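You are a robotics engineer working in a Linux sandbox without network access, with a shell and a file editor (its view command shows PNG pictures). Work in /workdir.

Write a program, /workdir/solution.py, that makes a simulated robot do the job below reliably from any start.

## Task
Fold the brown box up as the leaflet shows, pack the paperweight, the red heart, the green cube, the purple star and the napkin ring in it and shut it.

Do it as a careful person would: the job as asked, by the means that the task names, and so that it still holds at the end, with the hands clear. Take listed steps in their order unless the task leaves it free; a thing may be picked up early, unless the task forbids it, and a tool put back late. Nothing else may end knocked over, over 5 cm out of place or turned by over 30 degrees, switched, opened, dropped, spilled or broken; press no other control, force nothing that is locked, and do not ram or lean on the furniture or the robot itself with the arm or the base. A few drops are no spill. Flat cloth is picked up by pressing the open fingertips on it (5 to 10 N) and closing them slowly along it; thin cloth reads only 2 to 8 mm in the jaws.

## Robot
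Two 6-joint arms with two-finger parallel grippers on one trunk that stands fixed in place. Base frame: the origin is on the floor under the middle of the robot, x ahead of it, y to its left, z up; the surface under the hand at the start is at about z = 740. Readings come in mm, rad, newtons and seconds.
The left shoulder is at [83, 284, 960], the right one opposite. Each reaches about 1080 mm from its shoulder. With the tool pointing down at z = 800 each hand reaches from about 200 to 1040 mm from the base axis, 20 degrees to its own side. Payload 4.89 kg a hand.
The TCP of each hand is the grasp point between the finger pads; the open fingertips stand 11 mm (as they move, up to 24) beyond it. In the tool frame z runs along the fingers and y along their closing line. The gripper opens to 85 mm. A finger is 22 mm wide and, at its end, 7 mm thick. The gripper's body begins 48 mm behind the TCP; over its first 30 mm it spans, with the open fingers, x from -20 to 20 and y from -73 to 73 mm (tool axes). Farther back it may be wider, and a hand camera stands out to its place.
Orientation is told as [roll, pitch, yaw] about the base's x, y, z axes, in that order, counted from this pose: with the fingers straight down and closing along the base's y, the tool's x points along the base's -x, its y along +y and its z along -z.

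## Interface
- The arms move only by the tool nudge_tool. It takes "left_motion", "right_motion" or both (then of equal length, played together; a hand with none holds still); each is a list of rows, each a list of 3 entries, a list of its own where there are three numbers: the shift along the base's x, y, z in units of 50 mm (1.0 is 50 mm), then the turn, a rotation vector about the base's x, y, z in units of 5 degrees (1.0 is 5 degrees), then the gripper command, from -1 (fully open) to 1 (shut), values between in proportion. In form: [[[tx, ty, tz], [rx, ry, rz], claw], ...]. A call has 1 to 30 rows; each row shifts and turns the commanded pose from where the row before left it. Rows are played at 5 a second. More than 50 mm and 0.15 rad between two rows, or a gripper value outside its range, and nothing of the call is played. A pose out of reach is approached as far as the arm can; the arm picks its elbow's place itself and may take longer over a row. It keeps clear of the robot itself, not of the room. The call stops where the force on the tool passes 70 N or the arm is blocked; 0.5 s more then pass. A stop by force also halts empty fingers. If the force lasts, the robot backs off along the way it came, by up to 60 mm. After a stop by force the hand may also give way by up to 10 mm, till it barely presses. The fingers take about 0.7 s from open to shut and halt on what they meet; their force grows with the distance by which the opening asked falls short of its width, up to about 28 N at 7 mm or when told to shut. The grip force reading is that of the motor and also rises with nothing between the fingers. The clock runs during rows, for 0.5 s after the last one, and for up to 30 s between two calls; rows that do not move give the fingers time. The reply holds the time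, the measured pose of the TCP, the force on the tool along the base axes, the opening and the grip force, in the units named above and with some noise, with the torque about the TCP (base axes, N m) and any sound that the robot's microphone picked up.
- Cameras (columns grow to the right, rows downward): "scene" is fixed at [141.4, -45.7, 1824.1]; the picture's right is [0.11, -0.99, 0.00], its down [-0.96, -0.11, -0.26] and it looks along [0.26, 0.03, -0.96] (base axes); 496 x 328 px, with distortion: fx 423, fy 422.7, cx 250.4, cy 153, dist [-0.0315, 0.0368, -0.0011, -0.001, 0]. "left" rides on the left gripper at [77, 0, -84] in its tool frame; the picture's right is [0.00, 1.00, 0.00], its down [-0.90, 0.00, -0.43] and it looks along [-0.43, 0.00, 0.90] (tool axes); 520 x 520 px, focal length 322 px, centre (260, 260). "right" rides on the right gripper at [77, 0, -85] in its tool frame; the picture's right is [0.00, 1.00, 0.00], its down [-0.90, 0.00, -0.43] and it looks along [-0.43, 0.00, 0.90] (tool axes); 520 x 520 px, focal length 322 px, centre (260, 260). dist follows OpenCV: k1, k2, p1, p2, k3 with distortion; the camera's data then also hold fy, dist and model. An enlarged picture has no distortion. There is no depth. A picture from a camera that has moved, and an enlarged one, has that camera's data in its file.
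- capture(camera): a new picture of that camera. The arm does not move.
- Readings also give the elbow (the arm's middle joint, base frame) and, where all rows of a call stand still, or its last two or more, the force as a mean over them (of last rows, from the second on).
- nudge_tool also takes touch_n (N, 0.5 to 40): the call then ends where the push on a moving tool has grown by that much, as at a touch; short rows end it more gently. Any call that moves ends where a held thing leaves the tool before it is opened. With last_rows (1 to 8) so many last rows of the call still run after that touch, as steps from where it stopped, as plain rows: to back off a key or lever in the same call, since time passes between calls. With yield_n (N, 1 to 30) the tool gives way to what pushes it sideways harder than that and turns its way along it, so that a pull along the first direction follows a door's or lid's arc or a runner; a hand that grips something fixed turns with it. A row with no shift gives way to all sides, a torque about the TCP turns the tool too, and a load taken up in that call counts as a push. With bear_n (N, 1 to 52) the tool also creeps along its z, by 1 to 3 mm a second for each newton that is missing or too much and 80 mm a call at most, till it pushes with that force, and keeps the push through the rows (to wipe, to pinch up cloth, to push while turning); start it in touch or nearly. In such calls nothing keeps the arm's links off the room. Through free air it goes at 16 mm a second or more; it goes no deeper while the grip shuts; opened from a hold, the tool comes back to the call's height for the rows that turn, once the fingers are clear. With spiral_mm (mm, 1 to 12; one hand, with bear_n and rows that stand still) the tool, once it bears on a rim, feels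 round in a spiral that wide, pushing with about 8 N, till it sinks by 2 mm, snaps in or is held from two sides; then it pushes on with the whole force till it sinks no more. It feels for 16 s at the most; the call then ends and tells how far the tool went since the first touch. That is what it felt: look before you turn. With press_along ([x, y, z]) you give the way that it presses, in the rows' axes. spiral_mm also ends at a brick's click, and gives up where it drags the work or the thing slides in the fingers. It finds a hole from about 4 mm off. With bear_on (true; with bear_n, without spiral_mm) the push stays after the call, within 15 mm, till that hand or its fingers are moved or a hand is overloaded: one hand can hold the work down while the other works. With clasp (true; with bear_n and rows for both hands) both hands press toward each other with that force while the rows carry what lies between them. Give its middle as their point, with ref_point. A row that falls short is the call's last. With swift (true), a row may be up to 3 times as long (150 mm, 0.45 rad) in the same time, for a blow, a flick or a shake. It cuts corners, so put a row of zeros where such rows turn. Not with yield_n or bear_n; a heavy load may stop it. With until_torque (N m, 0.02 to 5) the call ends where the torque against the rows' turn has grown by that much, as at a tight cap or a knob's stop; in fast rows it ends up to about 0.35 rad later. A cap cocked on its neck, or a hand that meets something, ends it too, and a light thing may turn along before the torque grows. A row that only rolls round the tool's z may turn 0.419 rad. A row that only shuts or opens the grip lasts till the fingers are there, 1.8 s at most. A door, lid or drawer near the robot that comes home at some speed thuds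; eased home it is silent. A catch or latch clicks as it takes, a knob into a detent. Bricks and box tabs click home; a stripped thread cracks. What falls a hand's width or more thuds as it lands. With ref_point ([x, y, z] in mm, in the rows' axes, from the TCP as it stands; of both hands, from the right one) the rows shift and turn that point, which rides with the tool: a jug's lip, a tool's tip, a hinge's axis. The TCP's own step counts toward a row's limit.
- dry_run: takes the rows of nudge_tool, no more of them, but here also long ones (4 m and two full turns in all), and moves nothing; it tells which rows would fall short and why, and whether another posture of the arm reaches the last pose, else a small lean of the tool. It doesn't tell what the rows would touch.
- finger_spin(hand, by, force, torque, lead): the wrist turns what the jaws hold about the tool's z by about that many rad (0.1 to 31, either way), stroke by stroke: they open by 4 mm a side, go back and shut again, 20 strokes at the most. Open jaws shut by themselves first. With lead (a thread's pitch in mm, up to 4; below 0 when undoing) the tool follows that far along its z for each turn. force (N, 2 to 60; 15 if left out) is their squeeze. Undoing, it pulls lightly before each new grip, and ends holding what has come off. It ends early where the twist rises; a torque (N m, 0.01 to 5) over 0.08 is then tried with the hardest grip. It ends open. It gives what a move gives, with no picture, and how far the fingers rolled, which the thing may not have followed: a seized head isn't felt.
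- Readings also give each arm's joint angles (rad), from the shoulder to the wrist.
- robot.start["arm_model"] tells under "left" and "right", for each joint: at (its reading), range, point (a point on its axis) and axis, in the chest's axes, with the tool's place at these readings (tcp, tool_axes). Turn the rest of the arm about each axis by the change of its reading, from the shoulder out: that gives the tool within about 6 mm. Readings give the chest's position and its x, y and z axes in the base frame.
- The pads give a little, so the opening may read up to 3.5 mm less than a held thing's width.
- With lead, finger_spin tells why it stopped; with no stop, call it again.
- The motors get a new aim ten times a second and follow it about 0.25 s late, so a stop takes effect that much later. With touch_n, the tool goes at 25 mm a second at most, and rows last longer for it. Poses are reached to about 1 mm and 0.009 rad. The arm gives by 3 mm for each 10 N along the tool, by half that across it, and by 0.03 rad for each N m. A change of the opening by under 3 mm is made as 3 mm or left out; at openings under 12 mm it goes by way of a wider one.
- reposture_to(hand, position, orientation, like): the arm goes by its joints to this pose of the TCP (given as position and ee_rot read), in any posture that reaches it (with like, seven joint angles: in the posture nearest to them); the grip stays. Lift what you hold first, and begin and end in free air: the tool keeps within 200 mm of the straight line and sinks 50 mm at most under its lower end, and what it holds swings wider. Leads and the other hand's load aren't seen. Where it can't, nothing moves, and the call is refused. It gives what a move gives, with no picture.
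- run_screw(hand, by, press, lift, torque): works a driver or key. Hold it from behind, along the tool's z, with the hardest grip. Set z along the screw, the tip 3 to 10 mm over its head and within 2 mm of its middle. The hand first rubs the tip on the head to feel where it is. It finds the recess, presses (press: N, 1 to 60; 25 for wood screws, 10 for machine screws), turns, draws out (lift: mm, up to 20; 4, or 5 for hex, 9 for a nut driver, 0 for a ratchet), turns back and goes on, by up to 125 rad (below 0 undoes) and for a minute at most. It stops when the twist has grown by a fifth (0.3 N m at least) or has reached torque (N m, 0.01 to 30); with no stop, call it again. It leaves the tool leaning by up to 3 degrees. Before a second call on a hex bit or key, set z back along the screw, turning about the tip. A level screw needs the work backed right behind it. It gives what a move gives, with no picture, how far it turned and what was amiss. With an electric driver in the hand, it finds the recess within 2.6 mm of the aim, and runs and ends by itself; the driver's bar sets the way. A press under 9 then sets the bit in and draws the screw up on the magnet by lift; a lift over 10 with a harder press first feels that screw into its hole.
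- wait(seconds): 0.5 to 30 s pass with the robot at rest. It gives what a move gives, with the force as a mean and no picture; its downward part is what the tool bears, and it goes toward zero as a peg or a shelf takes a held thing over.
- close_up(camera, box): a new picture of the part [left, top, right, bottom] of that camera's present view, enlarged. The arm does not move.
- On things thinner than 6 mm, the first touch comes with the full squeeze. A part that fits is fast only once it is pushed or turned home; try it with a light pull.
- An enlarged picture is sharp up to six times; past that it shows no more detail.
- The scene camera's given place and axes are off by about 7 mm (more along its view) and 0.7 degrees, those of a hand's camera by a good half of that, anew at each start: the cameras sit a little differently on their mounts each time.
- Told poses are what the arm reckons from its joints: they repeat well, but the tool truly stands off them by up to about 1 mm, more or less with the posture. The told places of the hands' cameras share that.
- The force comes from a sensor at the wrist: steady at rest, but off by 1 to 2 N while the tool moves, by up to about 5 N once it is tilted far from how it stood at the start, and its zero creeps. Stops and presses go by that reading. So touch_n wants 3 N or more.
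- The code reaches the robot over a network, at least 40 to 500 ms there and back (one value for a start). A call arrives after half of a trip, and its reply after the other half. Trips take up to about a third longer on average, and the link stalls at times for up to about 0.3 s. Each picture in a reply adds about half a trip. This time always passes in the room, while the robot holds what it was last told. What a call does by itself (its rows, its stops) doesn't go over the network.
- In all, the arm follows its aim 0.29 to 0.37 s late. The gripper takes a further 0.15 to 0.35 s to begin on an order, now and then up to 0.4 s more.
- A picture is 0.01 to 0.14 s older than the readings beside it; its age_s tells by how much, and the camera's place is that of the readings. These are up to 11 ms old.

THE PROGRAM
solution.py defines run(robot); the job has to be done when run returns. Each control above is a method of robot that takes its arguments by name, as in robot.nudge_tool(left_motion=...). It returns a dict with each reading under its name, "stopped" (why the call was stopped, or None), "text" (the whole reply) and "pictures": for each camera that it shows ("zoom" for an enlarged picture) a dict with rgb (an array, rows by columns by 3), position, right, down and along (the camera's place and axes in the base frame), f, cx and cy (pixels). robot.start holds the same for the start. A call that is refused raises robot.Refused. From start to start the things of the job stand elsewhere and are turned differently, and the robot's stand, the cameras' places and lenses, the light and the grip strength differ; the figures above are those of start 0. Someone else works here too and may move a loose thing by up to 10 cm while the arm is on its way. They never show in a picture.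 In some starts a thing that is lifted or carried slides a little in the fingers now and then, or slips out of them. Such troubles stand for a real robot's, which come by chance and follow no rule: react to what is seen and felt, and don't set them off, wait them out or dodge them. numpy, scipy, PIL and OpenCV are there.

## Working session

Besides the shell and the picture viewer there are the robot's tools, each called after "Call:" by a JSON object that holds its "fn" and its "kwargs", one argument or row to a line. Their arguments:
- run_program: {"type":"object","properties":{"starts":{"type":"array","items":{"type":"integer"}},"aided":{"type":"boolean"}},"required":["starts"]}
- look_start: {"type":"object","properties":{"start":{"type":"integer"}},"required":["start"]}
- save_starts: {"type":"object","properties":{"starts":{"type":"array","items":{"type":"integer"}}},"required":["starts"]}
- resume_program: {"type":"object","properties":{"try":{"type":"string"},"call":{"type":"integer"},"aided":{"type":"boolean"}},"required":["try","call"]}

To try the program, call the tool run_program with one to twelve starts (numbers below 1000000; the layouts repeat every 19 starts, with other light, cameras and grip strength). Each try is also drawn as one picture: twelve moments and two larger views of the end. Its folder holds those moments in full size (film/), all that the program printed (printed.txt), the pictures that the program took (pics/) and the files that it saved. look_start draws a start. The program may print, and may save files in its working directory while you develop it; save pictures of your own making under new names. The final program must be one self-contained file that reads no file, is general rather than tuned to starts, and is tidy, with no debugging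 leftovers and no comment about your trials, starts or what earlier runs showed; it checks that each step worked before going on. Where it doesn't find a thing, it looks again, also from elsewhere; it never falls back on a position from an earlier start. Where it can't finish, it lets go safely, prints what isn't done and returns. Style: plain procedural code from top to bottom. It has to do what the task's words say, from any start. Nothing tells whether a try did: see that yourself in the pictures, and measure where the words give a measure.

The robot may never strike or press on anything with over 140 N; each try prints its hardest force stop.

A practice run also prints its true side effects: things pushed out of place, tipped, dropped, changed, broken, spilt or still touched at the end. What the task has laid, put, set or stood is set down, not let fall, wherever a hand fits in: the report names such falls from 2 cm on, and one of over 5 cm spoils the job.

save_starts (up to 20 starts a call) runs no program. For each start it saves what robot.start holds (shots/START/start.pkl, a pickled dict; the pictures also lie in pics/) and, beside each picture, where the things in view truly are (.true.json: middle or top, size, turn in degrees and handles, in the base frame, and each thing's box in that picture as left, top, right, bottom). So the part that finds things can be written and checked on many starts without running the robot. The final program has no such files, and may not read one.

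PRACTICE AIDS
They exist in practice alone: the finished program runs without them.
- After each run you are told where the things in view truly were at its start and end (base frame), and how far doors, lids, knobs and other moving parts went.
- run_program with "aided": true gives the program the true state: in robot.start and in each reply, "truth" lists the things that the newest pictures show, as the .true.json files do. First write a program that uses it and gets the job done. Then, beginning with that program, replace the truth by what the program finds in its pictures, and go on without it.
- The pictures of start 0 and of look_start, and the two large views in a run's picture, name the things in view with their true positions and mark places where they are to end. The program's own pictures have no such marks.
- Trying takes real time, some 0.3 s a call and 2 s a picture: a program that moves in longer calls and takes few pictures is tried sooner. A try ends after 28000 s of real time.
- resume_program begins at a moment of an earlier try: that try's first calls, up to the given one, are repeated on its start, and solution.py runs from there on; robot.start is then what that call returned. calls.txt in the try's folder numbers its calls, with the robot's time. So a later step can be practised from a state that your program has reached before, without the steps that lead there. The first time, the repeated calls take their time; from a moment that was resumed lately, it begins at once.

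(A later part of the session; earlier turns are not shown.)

```bash
cd /workdir; wc -l src/*.py dev/*.py; cat src/a_head.py src/b_move.py
```

```text
   86 src/a_head.py
  159 src/b_move.py
  193 src/c_see.py
   48 src/d_look.py
  257 src/e_fold.py
  189 src/f_pack.py
   92 src/g_shut.py
   25 src/z_run.py
   18 dev/build.py
   30 dev/close_ok.py
  100 dev/dbg.py
   18 dev/e1.py
   12 dev/e10.py
    8 dev/e2.py
   15 dev/e3.py
   21 dev/e4.py
   16 dev/e5.py
   14 dev/e6.py
   23 dev/e7.py
   30 dev/e8.py
   22 dev/e9.py
   18 dev/grip.py
   38 dev/layouts.py
  214 dev/lib.py
   25 dev/ortho.py
   13 dev/sheet.py
   10 dev/sights.py
   26 dev/vt.py
   20 dev/world.py
    9 dev/x1.py
   10 dev/x2.py
 1759 total
"""Folds the flat mailer box as its leaflet shows, packs the five things in it and shuts it.

Lengths are in mm and angles in degrees. The box's own frame has its origin on the table under the
middle of the box's floor, u toward the far side wall, v toward the front wall and z up.
"""
import re

import cv2
import numpy as np
from scipy.optimize import least_squares
from scipy.spatial.transform import Rotation

TABLE = 740.0
HALF = 1.35                                         # half the card's thickness
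U, V, UP = np.eye(3)
DOWN_TOOL = np.diag([-1.0, 1.0, -1.0])
ARM_FOOT = {'left': np.array([60.0, 420.0]), 'right': np.array([60.0, -420.0])}
OTHER = {'left': 'right', 'right': 'left'}
PARK = {'left': (420, 200, 1100), 'right': (420, -600, 1100)}
WORK_PLACE = {'x': 446, 'y': -260, 'yaw': 1}
STILL = (None, None, None, 3)

S = {}                                              # the robot, its last reply, its aims and the box


class Failed(Exception):
    """A step could not be done."""


def vec(*values):
    return np.array(values, float)


def turn(axis, angle):
    return Rotation.from_rotvec(np.radians(angle) * np.asarray(axis, float)).as_matrix()


def cos(angle):
    return np.cos(np.radians(angle))


def sin(angle):
    return np.sin(np.radians(angle))


def whole(half):
    return half + [(-u, v) for u, v in half[::-1]]


def star(corners, outer, inner):
    return [(r * cos(i * 180 / corners), r * sin(i * 180 / corners)) for i, r in enumerate([outer, inner] * corners)]


# Each thing to pack: its range of hues, its height and its outline.
THINGS = {
    'paperweight': ((204, 243), 19, star(3, 23.7, 23.7)),
    'red heart': ((335, 373), 18, whole([(0, -24.5)] + [(10 + 13.5 * cos(a), 5 + 13.5 * sin(a)) for a in range(-45, 136, 15)])),
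    'green cube': ((90, 161), 28, star(2, 19, 19)),
    'purple star': ((247, 305), 18, star(5, 26.5, 13)),
    'napkin ring': ((163, 202), 22, star(12, 22, 22)),
}
# Places in the box that the gripper can get at, each with the side on which its camera then is.
SLOTS = [((0, 42), V), ((0, -54), V), ((0, -6), V), ((49, -6), -U), ((-49, -6), -U)]
SLOTS += [((u, v), V) for u in (-20, 20) for v in (42, -54)] + [((u, v), -U) for u in (-49, 49) for v in (15, -25)]

# Each panel of the flat blank: its parent, a point of its crease, the way it points, its outline.
PANELS = {
    'floor': (None, (0, -91.5), V, whole([(86.5, -91.5), (86.5, 91.5)])),
    'front': ('floor', (0, 91.5), V, whole([(87.5, 91.5), (87.5, 144.7)])),
    'top': ('front', (0, 144.7), V, whole([(85, 144.7), (84, 151.7)])),
    'inner': ('top', (0, 151.7), V, whole([(84, 151.7), (80.5, 203.5)])),
    'back': (None, (0, -91.5), -V, whole([(87.5, -91.5), (87.5, -144.7)])),
    'lid': ('back', (0, -144.7), -V, whole([(82, -144.7), (82, -317.7)])),
    'flap': ('lid', (0, -317.7), -V, whole([(76.5, -317.7), (65, -361.5)])),
}
SIDE = {1: 'far', -1: 'near'}
END = {1: 'front', -1: 'back'}
for s, side in SIDE.items():
    PANELS[f'{side} side'] = ('floor', (s * 86.5, 0), s * U, [
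        (s * u, v) for u, v in [(86.5, -88.5), (139.5, -88.5), (139.5, 88.5), (86.5, 88.5)]])
    PANELS[f'{side} wing'] = ('lid', (s * 82, 0), s * U, [
        (s * u, v) for u, v in [(82, -148), (98.5, -158), (111.5, -173), (120.3, -188), (126.5, -202),
                                (126.5, -293), (82, -310)]])
    for e, end in END.items():
        PANELS[f'{side} {end} ear'] = (f'{side} side', (0, e * 88.5), e * V, [
            (s * u, e * v) for u, v in [(89, 88.5), (138, 88.5), (138, 128), (128, 147.7), (89, 147.7)]])


# ---------------------------------------------------------------- moving the hands
# A way point is (TCP position, tool axes, opening, least number of rows); None keeps what was before.

def pose(hand):
    reply = S['reply']
    axes = Rotation.from_euler('xyz', reply[hand + '_ee_rot']).as_matrix() @ DOWN_TOOL
    return vec(*reply[hand + '_position']), axes


def rows_through(hand, way):
    """The poses and openings of the rows that take a hand through its way points."""
    p, R = S['aim'][hand]
    opening = S['opening'][hand]
    rows = []
    for q, Q, wanted, least in way:
        q, Q, wanted = p if q is None else q, R if Q is None else Q, opening if wanted is None else wanted
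        spin = Rotation.from_matrix(Q @ R.T).as_rotvec(degrees=True)
        count = int(np.ceil(max(least, np.linalg.norm(q - p) / 40, np.linalg.norm(spin) / 7.5)))
        for f in np.arange(1, count + 1) / count:
            rows.append((p + f * (q - p), turn(spin, f) @ R, opening + f * (wanted - opening)))
        p, R, opening = q, Q, wanted
    return rows


def move(left=(), right=(), carrying=False, **options):
    """Plays the hands' way points together. Returns why it stopped, or None."""
    plan = {hand: rows_through(hand, way) for hand, way in (('left', left), ('right', right)) if way}
    count = max(len(rows) for rows in plan.values())
    for rows in plan.values():
        rows += rows[-1:] * (count - len(rows))
    done = 0
    while done < count:
        motions = {}
        for hand, rows in plan.items():
            motions[hand + '_motion'] = []
            for q, Q, opening in rows[done:done + 30]:
                p, R = S['aim'][hand]
                spin = Rotation.from_matrix(Q @ R.T).as_rotvec(degrees=True)
                motions[hand + '_motion'].append([list((q - p) / 50), list(spin / 5), float(np.clip(1 - opening / 42.5, -1, 1))])
                S['aim'][hand], S['opening'][hand] = (q, Q), opening
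        reply = S['reply'] = S['robot'].nudge_tool(**motions, **options)
        S['clicks'] += sum(line.count('click') for line in reply['text'].splitlines() if 'heard' in line)
        stop = reply['stopped']
        short = any(np.linalg.norm(pose(h)[0] - S['aim'][h][0]) > 36
                    or np.trace(pose(h)[1] @ S['aim'][h][1].T) < 1 + 2 * cos(8) for h in plan)
        if stop or short or 'bear_n' in options:
            S['aim'].update({hand: pose(hand) for hand in plan})
        if stop and 'left the tool' in stop and not carrying:
            row = done + int(re.search(r'row (\d+)', stop).group(1))
            done = min(max(row - 2, done), count - 1)
            for hand, rows in plan.items():
                S['opening'][hand] = rows[done][2]
                rows[done:done + 1] = (rows_through(hand, [(*rows[done], 4)]) + rows[done:done + 1] * 30)[:6]
            count += 5
        elif stop and ('as much as was asked' in stop or 'left the tool' in stop):
            return stop
        elif stop:
            raise Failed('a hand was stopped: ' + stop)
        elif short and 'bear_n' not in options:
            raise Failed('a hand could not reach its aim')
        else:
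            done += 30
    return None


def go(hand, *way, **options):
    return move(**{hand: way}, **options)


def wait(seconds):
    S['reply'] = S['robot'].wait(seconds=seconds)


def box_axes():
    return turn(UP, S['box']['yaw'])


def box_origin():
    return vec(S['box']['x'], S['box']['y'], TABLE)


def in_box_frame(points):
    return (points - box_origin()) @ box_axes()


def force(hand):
    """The force on a hand, along the box's axes."""
    return box_axes().T @ S['reply'][hand + '_ft_force']


def tool(camera_side, lean=0.0, toward=UP):
    """Tool axes with the camera on that side and the hand leaning over that way (box frame)."""
    z = -UP * cos(lean) - toward * sin(lean)
    x = camera_side - (camera_side @ z) * z
    x = x / np.linalg.norm(x)
    return box_axes() @ np.column_stack([x, np.cross(z, x), z])


def tip_offset(axes, opening, finger=None):
    """From the TCP to the point between the fingertips, or to the pad's end of the finger on that side."""
    length = np.sqrt(57.5 ** 2 - (opening / 2 - 5.7) ** 2) - 33.1
    side = 0 if finger is None else np.sign(axes[:, 1] @ box_axes() @ finger)
    return axes @ vec(0, side * opening / 2, length)


def at(point, axes, opening, finger=None, rows=1):
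    """The way point that puts the fingertips at this point of the box frame."""
    return box_origin() + box_axes() @ point - tip_offset(axes, opening, finger), axes, opening, rows


def tip(hand, finger=None):
    """Where the fingertips are, in the box frame."""
    p, axes = pose(hand)
    return in_box_frame(p + tip_offset(axes, S['opening'][hand], finger))


def shifted(hand, by, rows=1):
    """The way point that lies by this much (box frame) from the hand's present aim."""
    return S['aim'][hand][0] + box_axes() @ by, None, None, rows


def jaws(hand, opening):
    go(hand, (None, None, opening, 4), STILL)


def rise(hand, height):
    """Takes the fingertips straight up to this height over the table, unless they are higher."""
    for _ in range(2):                              # a hand that pressed ends short the first time
        missing = height - tip(hand)[2]
        if missing > 4:
            go(hand, shifted(hand, UP * min(missing, 15), 2), shifted(hand, UP * missing))
        S['aim'][hand] = pose(hand)


def travel(hand, goal, clear=100):
    """Takes a hand to a way point, passing over everything lower than clear."""
    rise(hand, clear)
    over = vec(*goal[0][:2], max(goal[0][2], TABLE + clear + 15))
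    go(hand, (over, goal[1], goal[2], 1), goal, STILL)


def park(hand, clear=100):
    travel(hand, (vec(*PARK[hand]), DOWN_TOOL, None, 1), clear)


def feel(hand, by, push=4, **options):
    """Moves slowly by this much at most, till the hand touches. Returns why it stopped, or None."""
    return go(hand, shifted(hand, by, int(np.linalg.norm(by) / 1.7) + 1), touch_n=push, **options)


def hold_down(hand, point, toward, push, lean=25, clear=100):
    """Presses the card on the table at this point, with the hand leaning away from the other one."""
    axes = tool(toward, lean, toward)
    travel(hand, at(point + UP * 12, axes, 30), clear)
    if not feel(hand, -UP * 16):
        raise Failed('the card to hold down was not felt')
    go(hand, STILL, bear_n=push, bear_on=True, press_along=[0, 0, -1])
```

```bash
cd /workdir; cat src/c_see.py src/d_look.py
```

```text
# ---------------------------------------------------------------- seeing the box

def camera(pic):
    """Place and axes (right, down, along) of a picture's camera, with its mount's error taken off."""
    axes = np.column_stack([pic['right'], pic['down'], pic['along']])
    error = S['mount'][pic['hand']]
    return pic['position'] + axes @ error[:3], axes @ turn(error[3:], 1)


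def project(pic, points):
    place, axes = camera(pic)
    p = (points - place) @ axes
    return pic['f'] * p[..., :2] / np.maximum(p[..., 2:], 1) + (pic['cx'], pic['cy'])


def unproject(pic, pixels, z):
    """The points at height z that these pixels show."""
    place, axes = camera(pic)
    rays = np.column_stack([(pixels - (pic['cx'], pic['cy'])) / pic['f'], np.ones(len(pixels))]) @ axes.T
    return place + rays * (z - place[2]) / np.minimum(rays[:, 2:], -0.05)


def sample(image, pixels):
    pixels = pixels.astype(np.float32)
    return cv2.remap(image, pixels[..., 0], pixels[..., 1], cv2.INTER_LINEAR, borderValue=np.nan)


def warmth_of(pic):
    """The logarithm of red over blue at each pixel, nan where it is too dark to tell."""
    rgb = cv2.GaussianBlur(pic['rgb'].astype(np.float32), (0, 0), 0.7) + 4
    light = rgb.mean(axis=2)
    return np.where(light > 0.3 * np.percentile(light, 70), np.log(rgb[..., 0] / rgb[..., 2]), np.nan)


def tones_of(pic):
    """The warmth of the table, the warmth of the card and the table's colour, in a picture full of both."""
    warmth = warmth_of(pic)
    counts = np.histogram(warmth, bins=80, range=(-0.6, 1.4))[0].astype(np.float32)
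    counts = cv2.GaussianBlur(counts[None], (0, 0), 1.5)[0]
    middles = np.linspace(-0.6, 1.4, 81)[:-1] + 0.0125
    _, table, card = max((counts[i] * counts[j], middles[i], middles[j])
                         for i in range(80) for j in range(i + 14, min(i + 34, 80)))
    return vec(table, card, *np.median(pic['rgb'][np.abs(warmth - table) < 0.05], axis=0))


def card_image(pic):
    """1 where the picture has the card's colour, 0 where it has the table's, nan where it tells nothing."""
    table, card = (S['tones'][pic['hand']] if S['tones'] else tones_of(pic))[:2]
    return np.clip((warmth_of(pic) - table) / (card - table), 0, 1).astype(np.float32)


def panel_frames(box):
    """For each panel, the turn and shift that take the flat blank's points to the base frame."""
    frames = {None: (turn(UP, box['yaw']), vec(box['x'], box['y'], TABLE + HALF))}
    for name, (parent, point, out, _) in PANELS.items():
        R, t = frames[parent]
        fold, point = turn(np.cross(out, UP), box[name]), vec(*point, 0)
        frames[name] = (R @ fold, t + R @ (point - fold @ point))
    return frames


def slab(name):
    return np.array([(u, v, z) for u, v in PANELS[name][3] for z in (-HALF, HALF)], float)


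def placed(frames, name, points):
    return points @ frames[name][0].T + frames[name][1]


def outline(pic, box):
    """Points along the box's expected outline: their panels, places on the blank and outward normals."""
    frames = panel_frames(box)
    mask = np.zeros(pic['rgb'].shape[:2], np.float32)
    names, points, pixels, normals = [], [], [], []
    for name in PANELS:
        corners = slab(name)
        px = project(pic, placed(frames, name, corners))
        hull = cv2.convexHull(px.astype(np.float32), returnPoints=False).ravel()
        cv2.fillConvexPoly(mask, np.int32(px[hull] * 16), 1, shift=4)
        for a, b in zip(hull, np.roll(hull, -1)):
            along = px[b] - px[a]
            count = int(min(np.linalg.norm(along), 600) / 5)
            if count < 2:
                continue
            new = corners[a] + np.linspace(0, 1, count + 1)[1:-1, None] * (corners[b] - corners[a])
            names += [name] * len(new)
            points += list(new)
            pixels += list(project(pic, placed(frames, name, new)))
            normals += [vec(along[1], -along[0]) / np.linalg.norm(along)] * len(new)
    names, points, pixels, normals = (np.array(a) for a in (names, points, pixels, normals))
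    beyond = sample(mask, pixels[:, None] + vec(2.5, 5, 8)[:, None] * normals[:, None])
    free = (beyond < 0.5).all(axis=1)
    return names[free], points[free], pixels[free], normals[free]


def card_covered(pic, box):
    """By how many pixels card outweighs table within the box's expected silhouette."""
    frames = panel_frames(box)
    mask = np.zeros(pic['card'].shape, np.uint8)
    for name in PANELS:
        cv2.fillConvexPoly(mask, cv2.convexHull(np.int32(project(pic, placed(frames, name, slab(name))).round())), 1)
    return np.nansum(pic['card'][mask > 0] - 0.5)


def find_edges(pic, pixels, normals, reach):
    """How far along each normal the nearest step from card to table lies; nan where there is none."""
    steps = np.arange(-reach - 3, reach + 3.1, 0.5)
    k = sample(pic['card'], pixels[:, None] + steps[:, None] * normals[:, None])
    a, b = k[:, 6:-7], k[:, 7:-6]
    edge = (a >= 0.5) & (b < 0.5) & (k[:, :-13] > 0.65) & (k[:, 13:] < 0.35)
    where = np.where(edge, steps[6:-7] + 0.5 * (a - 0.5) / np.maximum(a - b, 1e-3), np.inf)
    nearest = where[np.arange(len(k)), np.abs(where).argmin(axis=1)]
    return np.where(np.isfinite(nearest), nearest, np.nan)


def fit_box(pics, box, loose=(), calibrate=False, reaches=(16, 10, 5, 3)):
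    """Fits the box's place and the loose creases' angles to its outline in the pictures.

    With calibrate the cameras' mounts are fitted too. The result tells how many points of the outline
    match ('points') and what share they are of those in sight, in all ('share') and by panel ('shares').
    """
    keys = ['x', 'y', 'yaw', *loose]
    hands = sorted({pic['hand'] for pic in pics}) if calibrate else []
    prior = np.concatenate([[box[k] for k in keys]] + [np.zeros(6) for _ in hands])
    spread = np.concatenate([[100, 100, 50] + [30] * len(loose)] + [[1.5] * 3 + [0.15] * 3 for _ in hands])
    leeway = np.concatenate([2 * spread[:len(keys)], 30 * spread[len(keys):]])
    values = np.concatenate([prior[:len(keys)]] + [S['mount'][hand] for hand in hands])
    box = dict(box)

    def adopt(values):
        box.update(zip(keys, values))
        S['mount'].update(zip(hands, values[len(keys):].reshape(-1, 6)))

    def misfit(values, matches):
        adopt(values)
        frames = panel_frames(box)
        errors = [(values - prior) / spread]
        for pic, names, points, targets, normals in matches:
            world = np.zeros_like(points)
            for name in set(names):
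                world[names == name] = placed(frames, name, points[names == name])
            errors.append(((project(pic, world) - targets) * normals).sum(axis=1))
        return np.concatenate(errors)

    for reach in reaches:
        matches = []
        for pic in pics:
            names, points, pixels, normals = outline(pic, box)
            if len(names):
                shift = find_edges(pic, pixels, normals, reach)
                ok = np.isfinite(shift)
                matches.append((pic, names[ok], points[ok], (pixels + shift[:, None] * normals)[ok], normals[ok]))
        values = least_squares(misfit, values, args=(matches,), loss='cauchy', f_scale=reach / 4, max_nfev=12,
                               x_scale='jac', bounds=(prior - leeway, prior + leeway)).x
        adopt(values)
    seen, matched = [], []
    for pic in pics:
        names, _, pixels, normals = outline(pic, box)
        if len(names):
            near = sample(pic['card'], pixels[:, None] + vec(-4, 0, 4)[:, None] * normals[:, None])
            seen += list(names[np.isfinite(near).all(axis=1)])
            matched += list(names[np.abs(find_edges(pic, pixels, normals, 3)) < 1.5])
    shares = {name: matched.count(name) / max(seen.count(name), 1) for name in PANELS}
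    return dict(box, points=len(matched), share=len(matched) / max(len(seen), 1), shares=shares)


def search_box(pics, box, reach, yaws):
    """The place within reach of box's, and the one of these yaws, at which its shape best covers card."""
    cell, half = 4.0, 110
    span = np.arange(-half - reach // cell, half + reach // cell + 1) * cell
    grid = np.stack([*np.meshgrid(box['x'] + span, box['y'] + span), np.full((len(span),) * 2, TABLE)], axis=-1)
    maps = [np.nan_to_num(sample(pic['card'], project(pic, grid)) - 0.5) for pic in pics]
    best = (-np.inf, None)
    for yaw in yaws:
        frames = panel_frames(dict(box, yaw=yaw))
        score = 0
        for pic, seen in zip(pics, maps):
            eye = camera(pic)[0]
            shape = np.zeros((2 * half + 1,) * 2, np.float32)
            for name in PANELS:
                p = placed(frames, name, slab(name)) - eye
                shadow = eye[:2] + p[:, :2] * (TABLE - eye[2]) / np.minimum(p[:, 2:], -20)
                cells = ((shadow - (box['x'], box['y'])) / cell + half).astype(np.float32)
                cv2.fillConvexPoly(shape, np.int32(cv2.convexHull(cells).round()), 1)
            rim = cv2.dilate(shape, np.ones((11, 11))) - shape
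            core = cv2.erode(shape, np.ones((11, 11)))
            score = score + cv2.matchTemplate(seen, shape - 0.7 * core - rim, cv2.TM_CCORR)
        _, top, _, (i, j) = cv2.minMaxLoc(score)
        if top > best[0]:
            best = (top, dict(box, x=box['x'] + span[half + i], y=box['y'] + span[half + j], yaw=yaw))
    return best[1]


def picture(hand):
    pic = dict(S['robot'].capture(camera=hand)['pictures'][hand], hand=hand)
    for key in ('position', 'right', 'down', 'along'):
        pic[key] = vec(*pic[key])
    pic['card'] = card_image(pic)
    return pic


def matches_well(box):
    return box['share'] > 0.55 and box['points'] > 70


def survey():
    """Finds the flat blank, and learns from views all round it how the cameras sit on their mounts."""
    for x, y in ((420, -200), (480, -300), (380, -100)):
        move(left=[(vec(x, y + 400, 1216), DOWN_TOOL, 85, 1), STILL], right=[(vec(x, y, 1216), DOWN_TOOL, 85, 1), STILL])
        pics = [picture('left'), picture('right')]
        S['box'] = fit_box(pics, search_box(pics, dict(S['box'], x=480, y=-100), 400, range(-60, 61, 3)), calibrate=True)
        if not matches_well(S['box']):
            continue
        for hand, v in (('left', 0), ('right', -60)):
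            park(OTHER[hand])
            home = box_axes().T @ vec(*ARM_FOOT[hand] - box_origin()[:2], 0)
            for swing, height in ((-80, 300), (0, 170), (80, 260)):
                go(hand, at(vec(0, v, height), tool(turn(UP, swing) @ home), 85), STILL)
                pics.append(picture(hand))
        S['box'] = fit_box(pics, S['box'], calibrate=True)
        if all(matches_well(fit_box([pic], S['box'], reaches=())) for pic in pics[2:]):
            S['tones'] = {hand: np.median([tones_of(pic) for pic in pics[2:] if pic['hand'] == hand], axis=0) for hand in ARM_FOOT}
            return
    raise Failed('the flat box was not found')


def look_at_box(hand, v=-70, height=280, loose=(), opening=85, u=0):
    """Measures anew where the box is and how far its loose creases are folded."""
    for shift in (vec(0, 0, 0), vec(40, -30, 60), vec(-30, 0, 120)):
        travel(hand, at(vec(u, v, height) + shift, tool(-U), opening))
        pics = [picture(hand)]
        box = fit_box(pics, S['box'], loose)
        if box['share'] < 0.75:
            found = fit_box(pics, search_box(pics, S['box'], 120, S['box']['yaw'] + np.arange(-30, 31, 3)), loose)
            box = max(box, found, key=lambda b: b['points'])
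        if matches_well(box):
            S['box'] = box
            return
    raise Failed('the box was not recognised')
```

```bash
cd /workdir; cat src/e_fold.py
```

```text
# ---------------------------------------------------------------- folding

def swung(crease, out, way, radius, angle, behind=HALF):
    """The point at this radius, that far behind a panel that has swung from out toward way."""
    along, face = out * cos(angle) + way * sin(angle), way * cos(angle) - out * sin(angle)
    return crease + radius * along - behind * face


def hook_up(hand, crease, out, length, camera_side, give=1.5):
    """Lifts a flat panel by its edge with the pad of one open finger, till it leans on it at 60 degrees.

    A first short lift sets the crease a little, so that the finger then gets under the edge.
    give is how much the panel shortens as it bends.
    """
    axes = tool(camera_side, 3, out)
    beside = vec(*(crease + out * (length + 7))[:2], 0)
    travel(hand, at(beside + UP * 6, axes, 85, out), 80)
    free = force(hand)
    if not feel(hand, -UP * 10, 3) or tip(hand, out)[2] > 1.8:
        return False
    down = S['aim'][hand][0] - UP * 1.5
    for first, last, push in ((0, 24, 14), (7, 60, 9)) * 3:
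        go(hand, (down, None, None, 1), (down - box_axes() @ out * 11, None, None, 3), STILL)
        for _ in range(5):
            missing = push - (force(hand) - free) @ out
            if missing < 0:
                break
            go(hand, shifted(hand, -out * np.clip((missing + 1) / 2.2, 1, 4)), STILL)
        start = swung(0, out, UP, length, first, 0) - UP * 1.5
        go(hand, *[shifted(hand, swung(0, out, UP, length - give * min(1, (angle - first) / 15), angle, 0) - start)
                   for angle in np.linspace(first, last, 8)[1:]], STILL)
        if first and (force(hand) - free) @ out > 1:
            return True
        go(hand, (vec(*down[:2], S['aim'][hand][0][2]), None, None, 1))
    return False


def fold_flat_panel(name, along, length, camera_side, over, need, look):
    """Folds a flat panel with the right hand, past its place so that it springs back to it."""
    _, point, out, _ = PANELS[name]
    crease = vec(*point, HALF) + along
    for _ in range(4):
        axes = tool(camera_side, 3, out)
        if S['box'][name] > 45:
            behind = swung(crease, out, UP, length - 9, S['box'][name] - 10, 12)
            travel('right', at(behind, axes, 85, out), 80)
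        elif not hook_up('right', crease, out, length, camera_side):
            look(())
            continue
        way = [at(swung(crease, out, UP, length - 9, angle), axes, 85, out) for angle in np.linspace(85, over, 8)]
        go('right', *way)
        wait(5)
        go('right', *way[::-2], at(crease + out * 35 + UP * (length - 8), axes, 85, out))
        S['box'][name] = 0.6 * over - 7
        look((name,))
        if S['box'][name] > need:
            return
    raise Failed(f'the {name} did not stay folded')


def fold_side(s):
    look_at_box('right')
    park('right')
    hold_down('left', vec(0, 55, 0), V, 40)
    look_at_box('right')
    for end in END.values():
        S['box'][f'{SIDE[s]} {end} ear'] = -10
    fold_flat_panel(f'{SIDE[s]} side', -35 * V, 53, -V, 155, 75, lambda loose: look_at_box('right', loose=loose))


def draw_to_work_place(s):
    """Takes the raised side as a handle and slides the blank to where both hands reach all of it."""
    park('left')
    look_at_box('right', loose=[f'{SIDE[s]} side'])
    handle = vec(s * 88, -45, 24)
    travel('right', at(handle, tool(-V), 40))
    jaws('right', 0)
    handle = vec(s * 86.5, *handle[1:])
    way = []
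    start = dict(S['box'])
    for f in np.linspace(0, 1, 16)[1:]:
        S['box'].update({key: start[key] + f * (goal - start[key]) for key, goal in WORK_PLACE.items()})
        way.append(at(handle, tool(-V), 0))
    go('right', *way, STILL)
    jaws('right', 40)


def fold_sides():
    """Leaflet step 2. The first side is the one with more room beside it."""
    first = -1 if S['box']['x'] >= 440 else 1
    fold_side(first)
    draw_to_work_place(first)
    fold_side(-first)


def fold_ear(hand, s, e):
    """Swings an ear in with the shut fingers. They push low, or the side would tip and jam the ear."""
    name, out, inward = f'{SIDE[s]} {END[e]} ear', e * V, -s * U

    def peg(angle, behind=12):
        crease = vec(s * 86.5, e * 88.5, np.interp(angle, (0, 90), (11, 16)))
        return at(swung(crease, out, inward, 40, angle, behind), tool(-U, np.interp(angle, (0, 90), (45, 0)), out), 0)

    travel(hand, peg(-38), 80)
    way = [peg(angle) for angle in np.linspace(-38, 160, 15)]
    if go(hand, *way[1:], touch_n=12):
        go(hand, shifted(hand, (out - inward) * 6, 2))
        return False
    wait(5)
    go(hand, *way[:8:-1], peg(75, 16))
    S['box'][name] = 95
    return True


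def fold_ears():
    """Leaflet step 3. Ears that are in no longer hide the edges of the wall behind them."""
    for hand, e, v in (('right', -1, -70), ('left', 1, 60)):
        if hand == 'left':
            park('left')
            look_at_box('right')
            hold_down('right', vec(0, -40, 0), -V, 35)
        for _ in range(3):
            swung_in = [fold_ear(hand, s, e) for s in (1, -1)]
            look_at_box(hand, v, loose=['far side', 'near side'])
            if all(swung_in) and S['box']['shares'][END[e]] > 0.65:
                break
        else:
            raise Failed(f'the {END[e]} ears did not fold in')


def raise_front_wall():
    """Leaflet step 4, with the left hand while the right one holds the floor."""
    crease, axes = vec(0, 91.5, HALF), tool(-U, 3, V)
    for _ in range(3):
        look_at_box('left', 60, 240)
        if hook_up('left', crease, V, 112, -U, give=4):
            way = [at(swung(crease, V, UP, 95, angle), axes, 85, V) for angle in (70, 80, 90, 98)]
            go('left', *way)
            wait(4)
            go('left', *way[::-1], at(swung(crease, V, UP, 125, 50), axes, 85, V), shifted('left', vec(0, 0, 0)))
            S['box'].update(front=48, top=8, inner=2)
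            look_at_box('left', 60, 240, loose=['front'])
            if S['box']['front'] > 30:
                return
    raise Failed('the front wall did not come up')


def roll_inner_wall():
    """Leaflet step 5: one finger rolls the inner wall over the ears, the other one backs the front wall."""
    crease, top = vec(0, 91.5, HALF), vec(0, 88, 54.5)
    rest = S['box']['front']
    axes = tool(-U, 25, V)
    travel('left', at(swung(crease, V, UP, 98, rest - 12, 14), axes, 85, -V), 130)
    go('left', *[at(swung(crease, V, UP, 98, angle, 8), axes, 85, -V) for angle in np.linspace(rest, 90, 5)])
    for angle, lean, opening in ((20, 25, 85), (40, 25, 85), (60, 22, 85), (80, 19, 80), (100, 17, 72), (115, 15, 65)):
        behind = 8 - 7 * min(1, angle / 90)
        go('left', at(swung(top, UP, -V, 42, angle, behind), tool(-U, lean, V), opening, -V, 3))
    for v, z, lean, opening in ((55, 30, 15, 55), (62, 27, 12, 38), (70, 25, 8, 25), (76, 25, 4, 19), (80, 25, 0, 16)):
        go('left', at(vec(0, v, z), tool(-U, lean, V), opening, -V, 4))
    S['box'].update(front=90, top=88, inner=92)


def lock_inner_wall():
    """The right hand presses on the rolled wall while the left one pinches it, till its tabs click."""
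    S['clicks'] = 0
    upright = tool(-U)
    go('left', at(vec(-40, 88, 25), upright, 16, rows=4), at(vec(-40, 88, 14), upright, 16, rows=3))
    jaws('left', 0)
    travel('right', at(vec(60, 87.5, 70), tool(-V, 35, U), 0))
    if not feel('right', -UP * 18):
        raise Failed('the top of the front wall was not felt')
    for push, nudge in ((26, 0), (32, 1.5), (38, -3), (44, 3)):
        go('right', STILL, bear_n=push, bear_on=True, press_along=[0, 0, -1])
        go('left', shifted('left', V * nudge))
        jaws('left', 0)
        jaws('left', 15)
        wait(1)
        if S['clicks'] >= 2:
            break
    park('right')
    jaws('left', 40)
    S['box'].update({f'{side} side': 89 for side in SIDE.values()})
    look_at_box('left', 20, 240, loose=['front'])
    if S['box']['front'] < 80:
        raise Failed('the tabs of the inner wall did not lock')
    S['box']['front'] = 90
    park('left')


def on_front_wall(tilt, opening, out=0):
    """The way point with the jaws over the front wall, when the tray is tilted about its back crease."""
    crease, R = vec(0, -91.5, HALF), turn(U, tilt)
    return at(crease + R @ (vec(0, 88, 18 + out) - crease), tool(-U, tilt, -V), opening)


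def swing_tray(*tilts):
    """Takes the tray by its front wall, swings it about its back crease through these tilts and lets go."""
    tilt = S['box']['floor']
    travel('right', on_front_wall(tilt, 55, 55), 200)
    go('right', on_front_wall(tilt, 55))
    jaws('right', 0)
    if not 5 < S['reply']['right_width'] < 14:
        jaws('right', 55)
        go('right', on_front_wall(tilt, 55, 55))
        return False
    for goal in tilts:
        count = int(abs(goal - tilt) / 4) + 2
        go('right', *[on_front_wall(between, 0) for between in np.linspace(tilt, goal, count)[1:]], STILL)
        tilt = goal
        if tilt > 80:
            wait(5)
    jaws('right', 60)
    go('right', on_front_wall(tilt, 60, 55))
    S['box']['floor'] = tilt
    return True


def fold_back_wall():
    """Leaflet step 6. The tray is swung up on its back wall, which stays on the table with the lid."""
    for _ in range(3):
        look_at_box('right')
        if swing_tray(92, 45):
            look_at_box('right', -120, 300, loose=['floor'])
            if S['box']['floor'] > 25:
                return
    raise Failed('the back wall did not fold')


def fold_wings_and_flap():
    """Leaflet step 7."""
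    def look(loose):
        look_at_box('right', -260, 260, loose, u=50)

    park('right', 220)
    travel('left', at(vec(0, -170, 200), tool(-U, 20, V), 0), 220)
    go('left', at(vec(0, -170, 12), tool(-U, 20, V), 0))
    if not feel('left', -UP * 16):
        raise Failed('the lid was not felt')
    go('left', STILL, bear_n=40, bear_on=True, press_along=[0, 0, -1])
    look(['floor'])
    for side in SIDE.values():
        fold_flat_panel(f'{side} wing', -266 * V, 44.5, -V, 160, 82, look)
    fold_flat_panel('flap', 0 * V, 43.8, -U, 110, 50, look)
    park('left', 220)


def set_tray_down():
    for _ in range(3):
        look_at_box('right', -120, 300, loose=['floor'])
        tilt = S['box']['floor']
        if swing_tray(0):
            S['box']['back'] = tilt - 10
            look_at_box('right', -20, 300, loose=['back', 'lid'])
            return
    raise Failed('the tray could not be set down')
```

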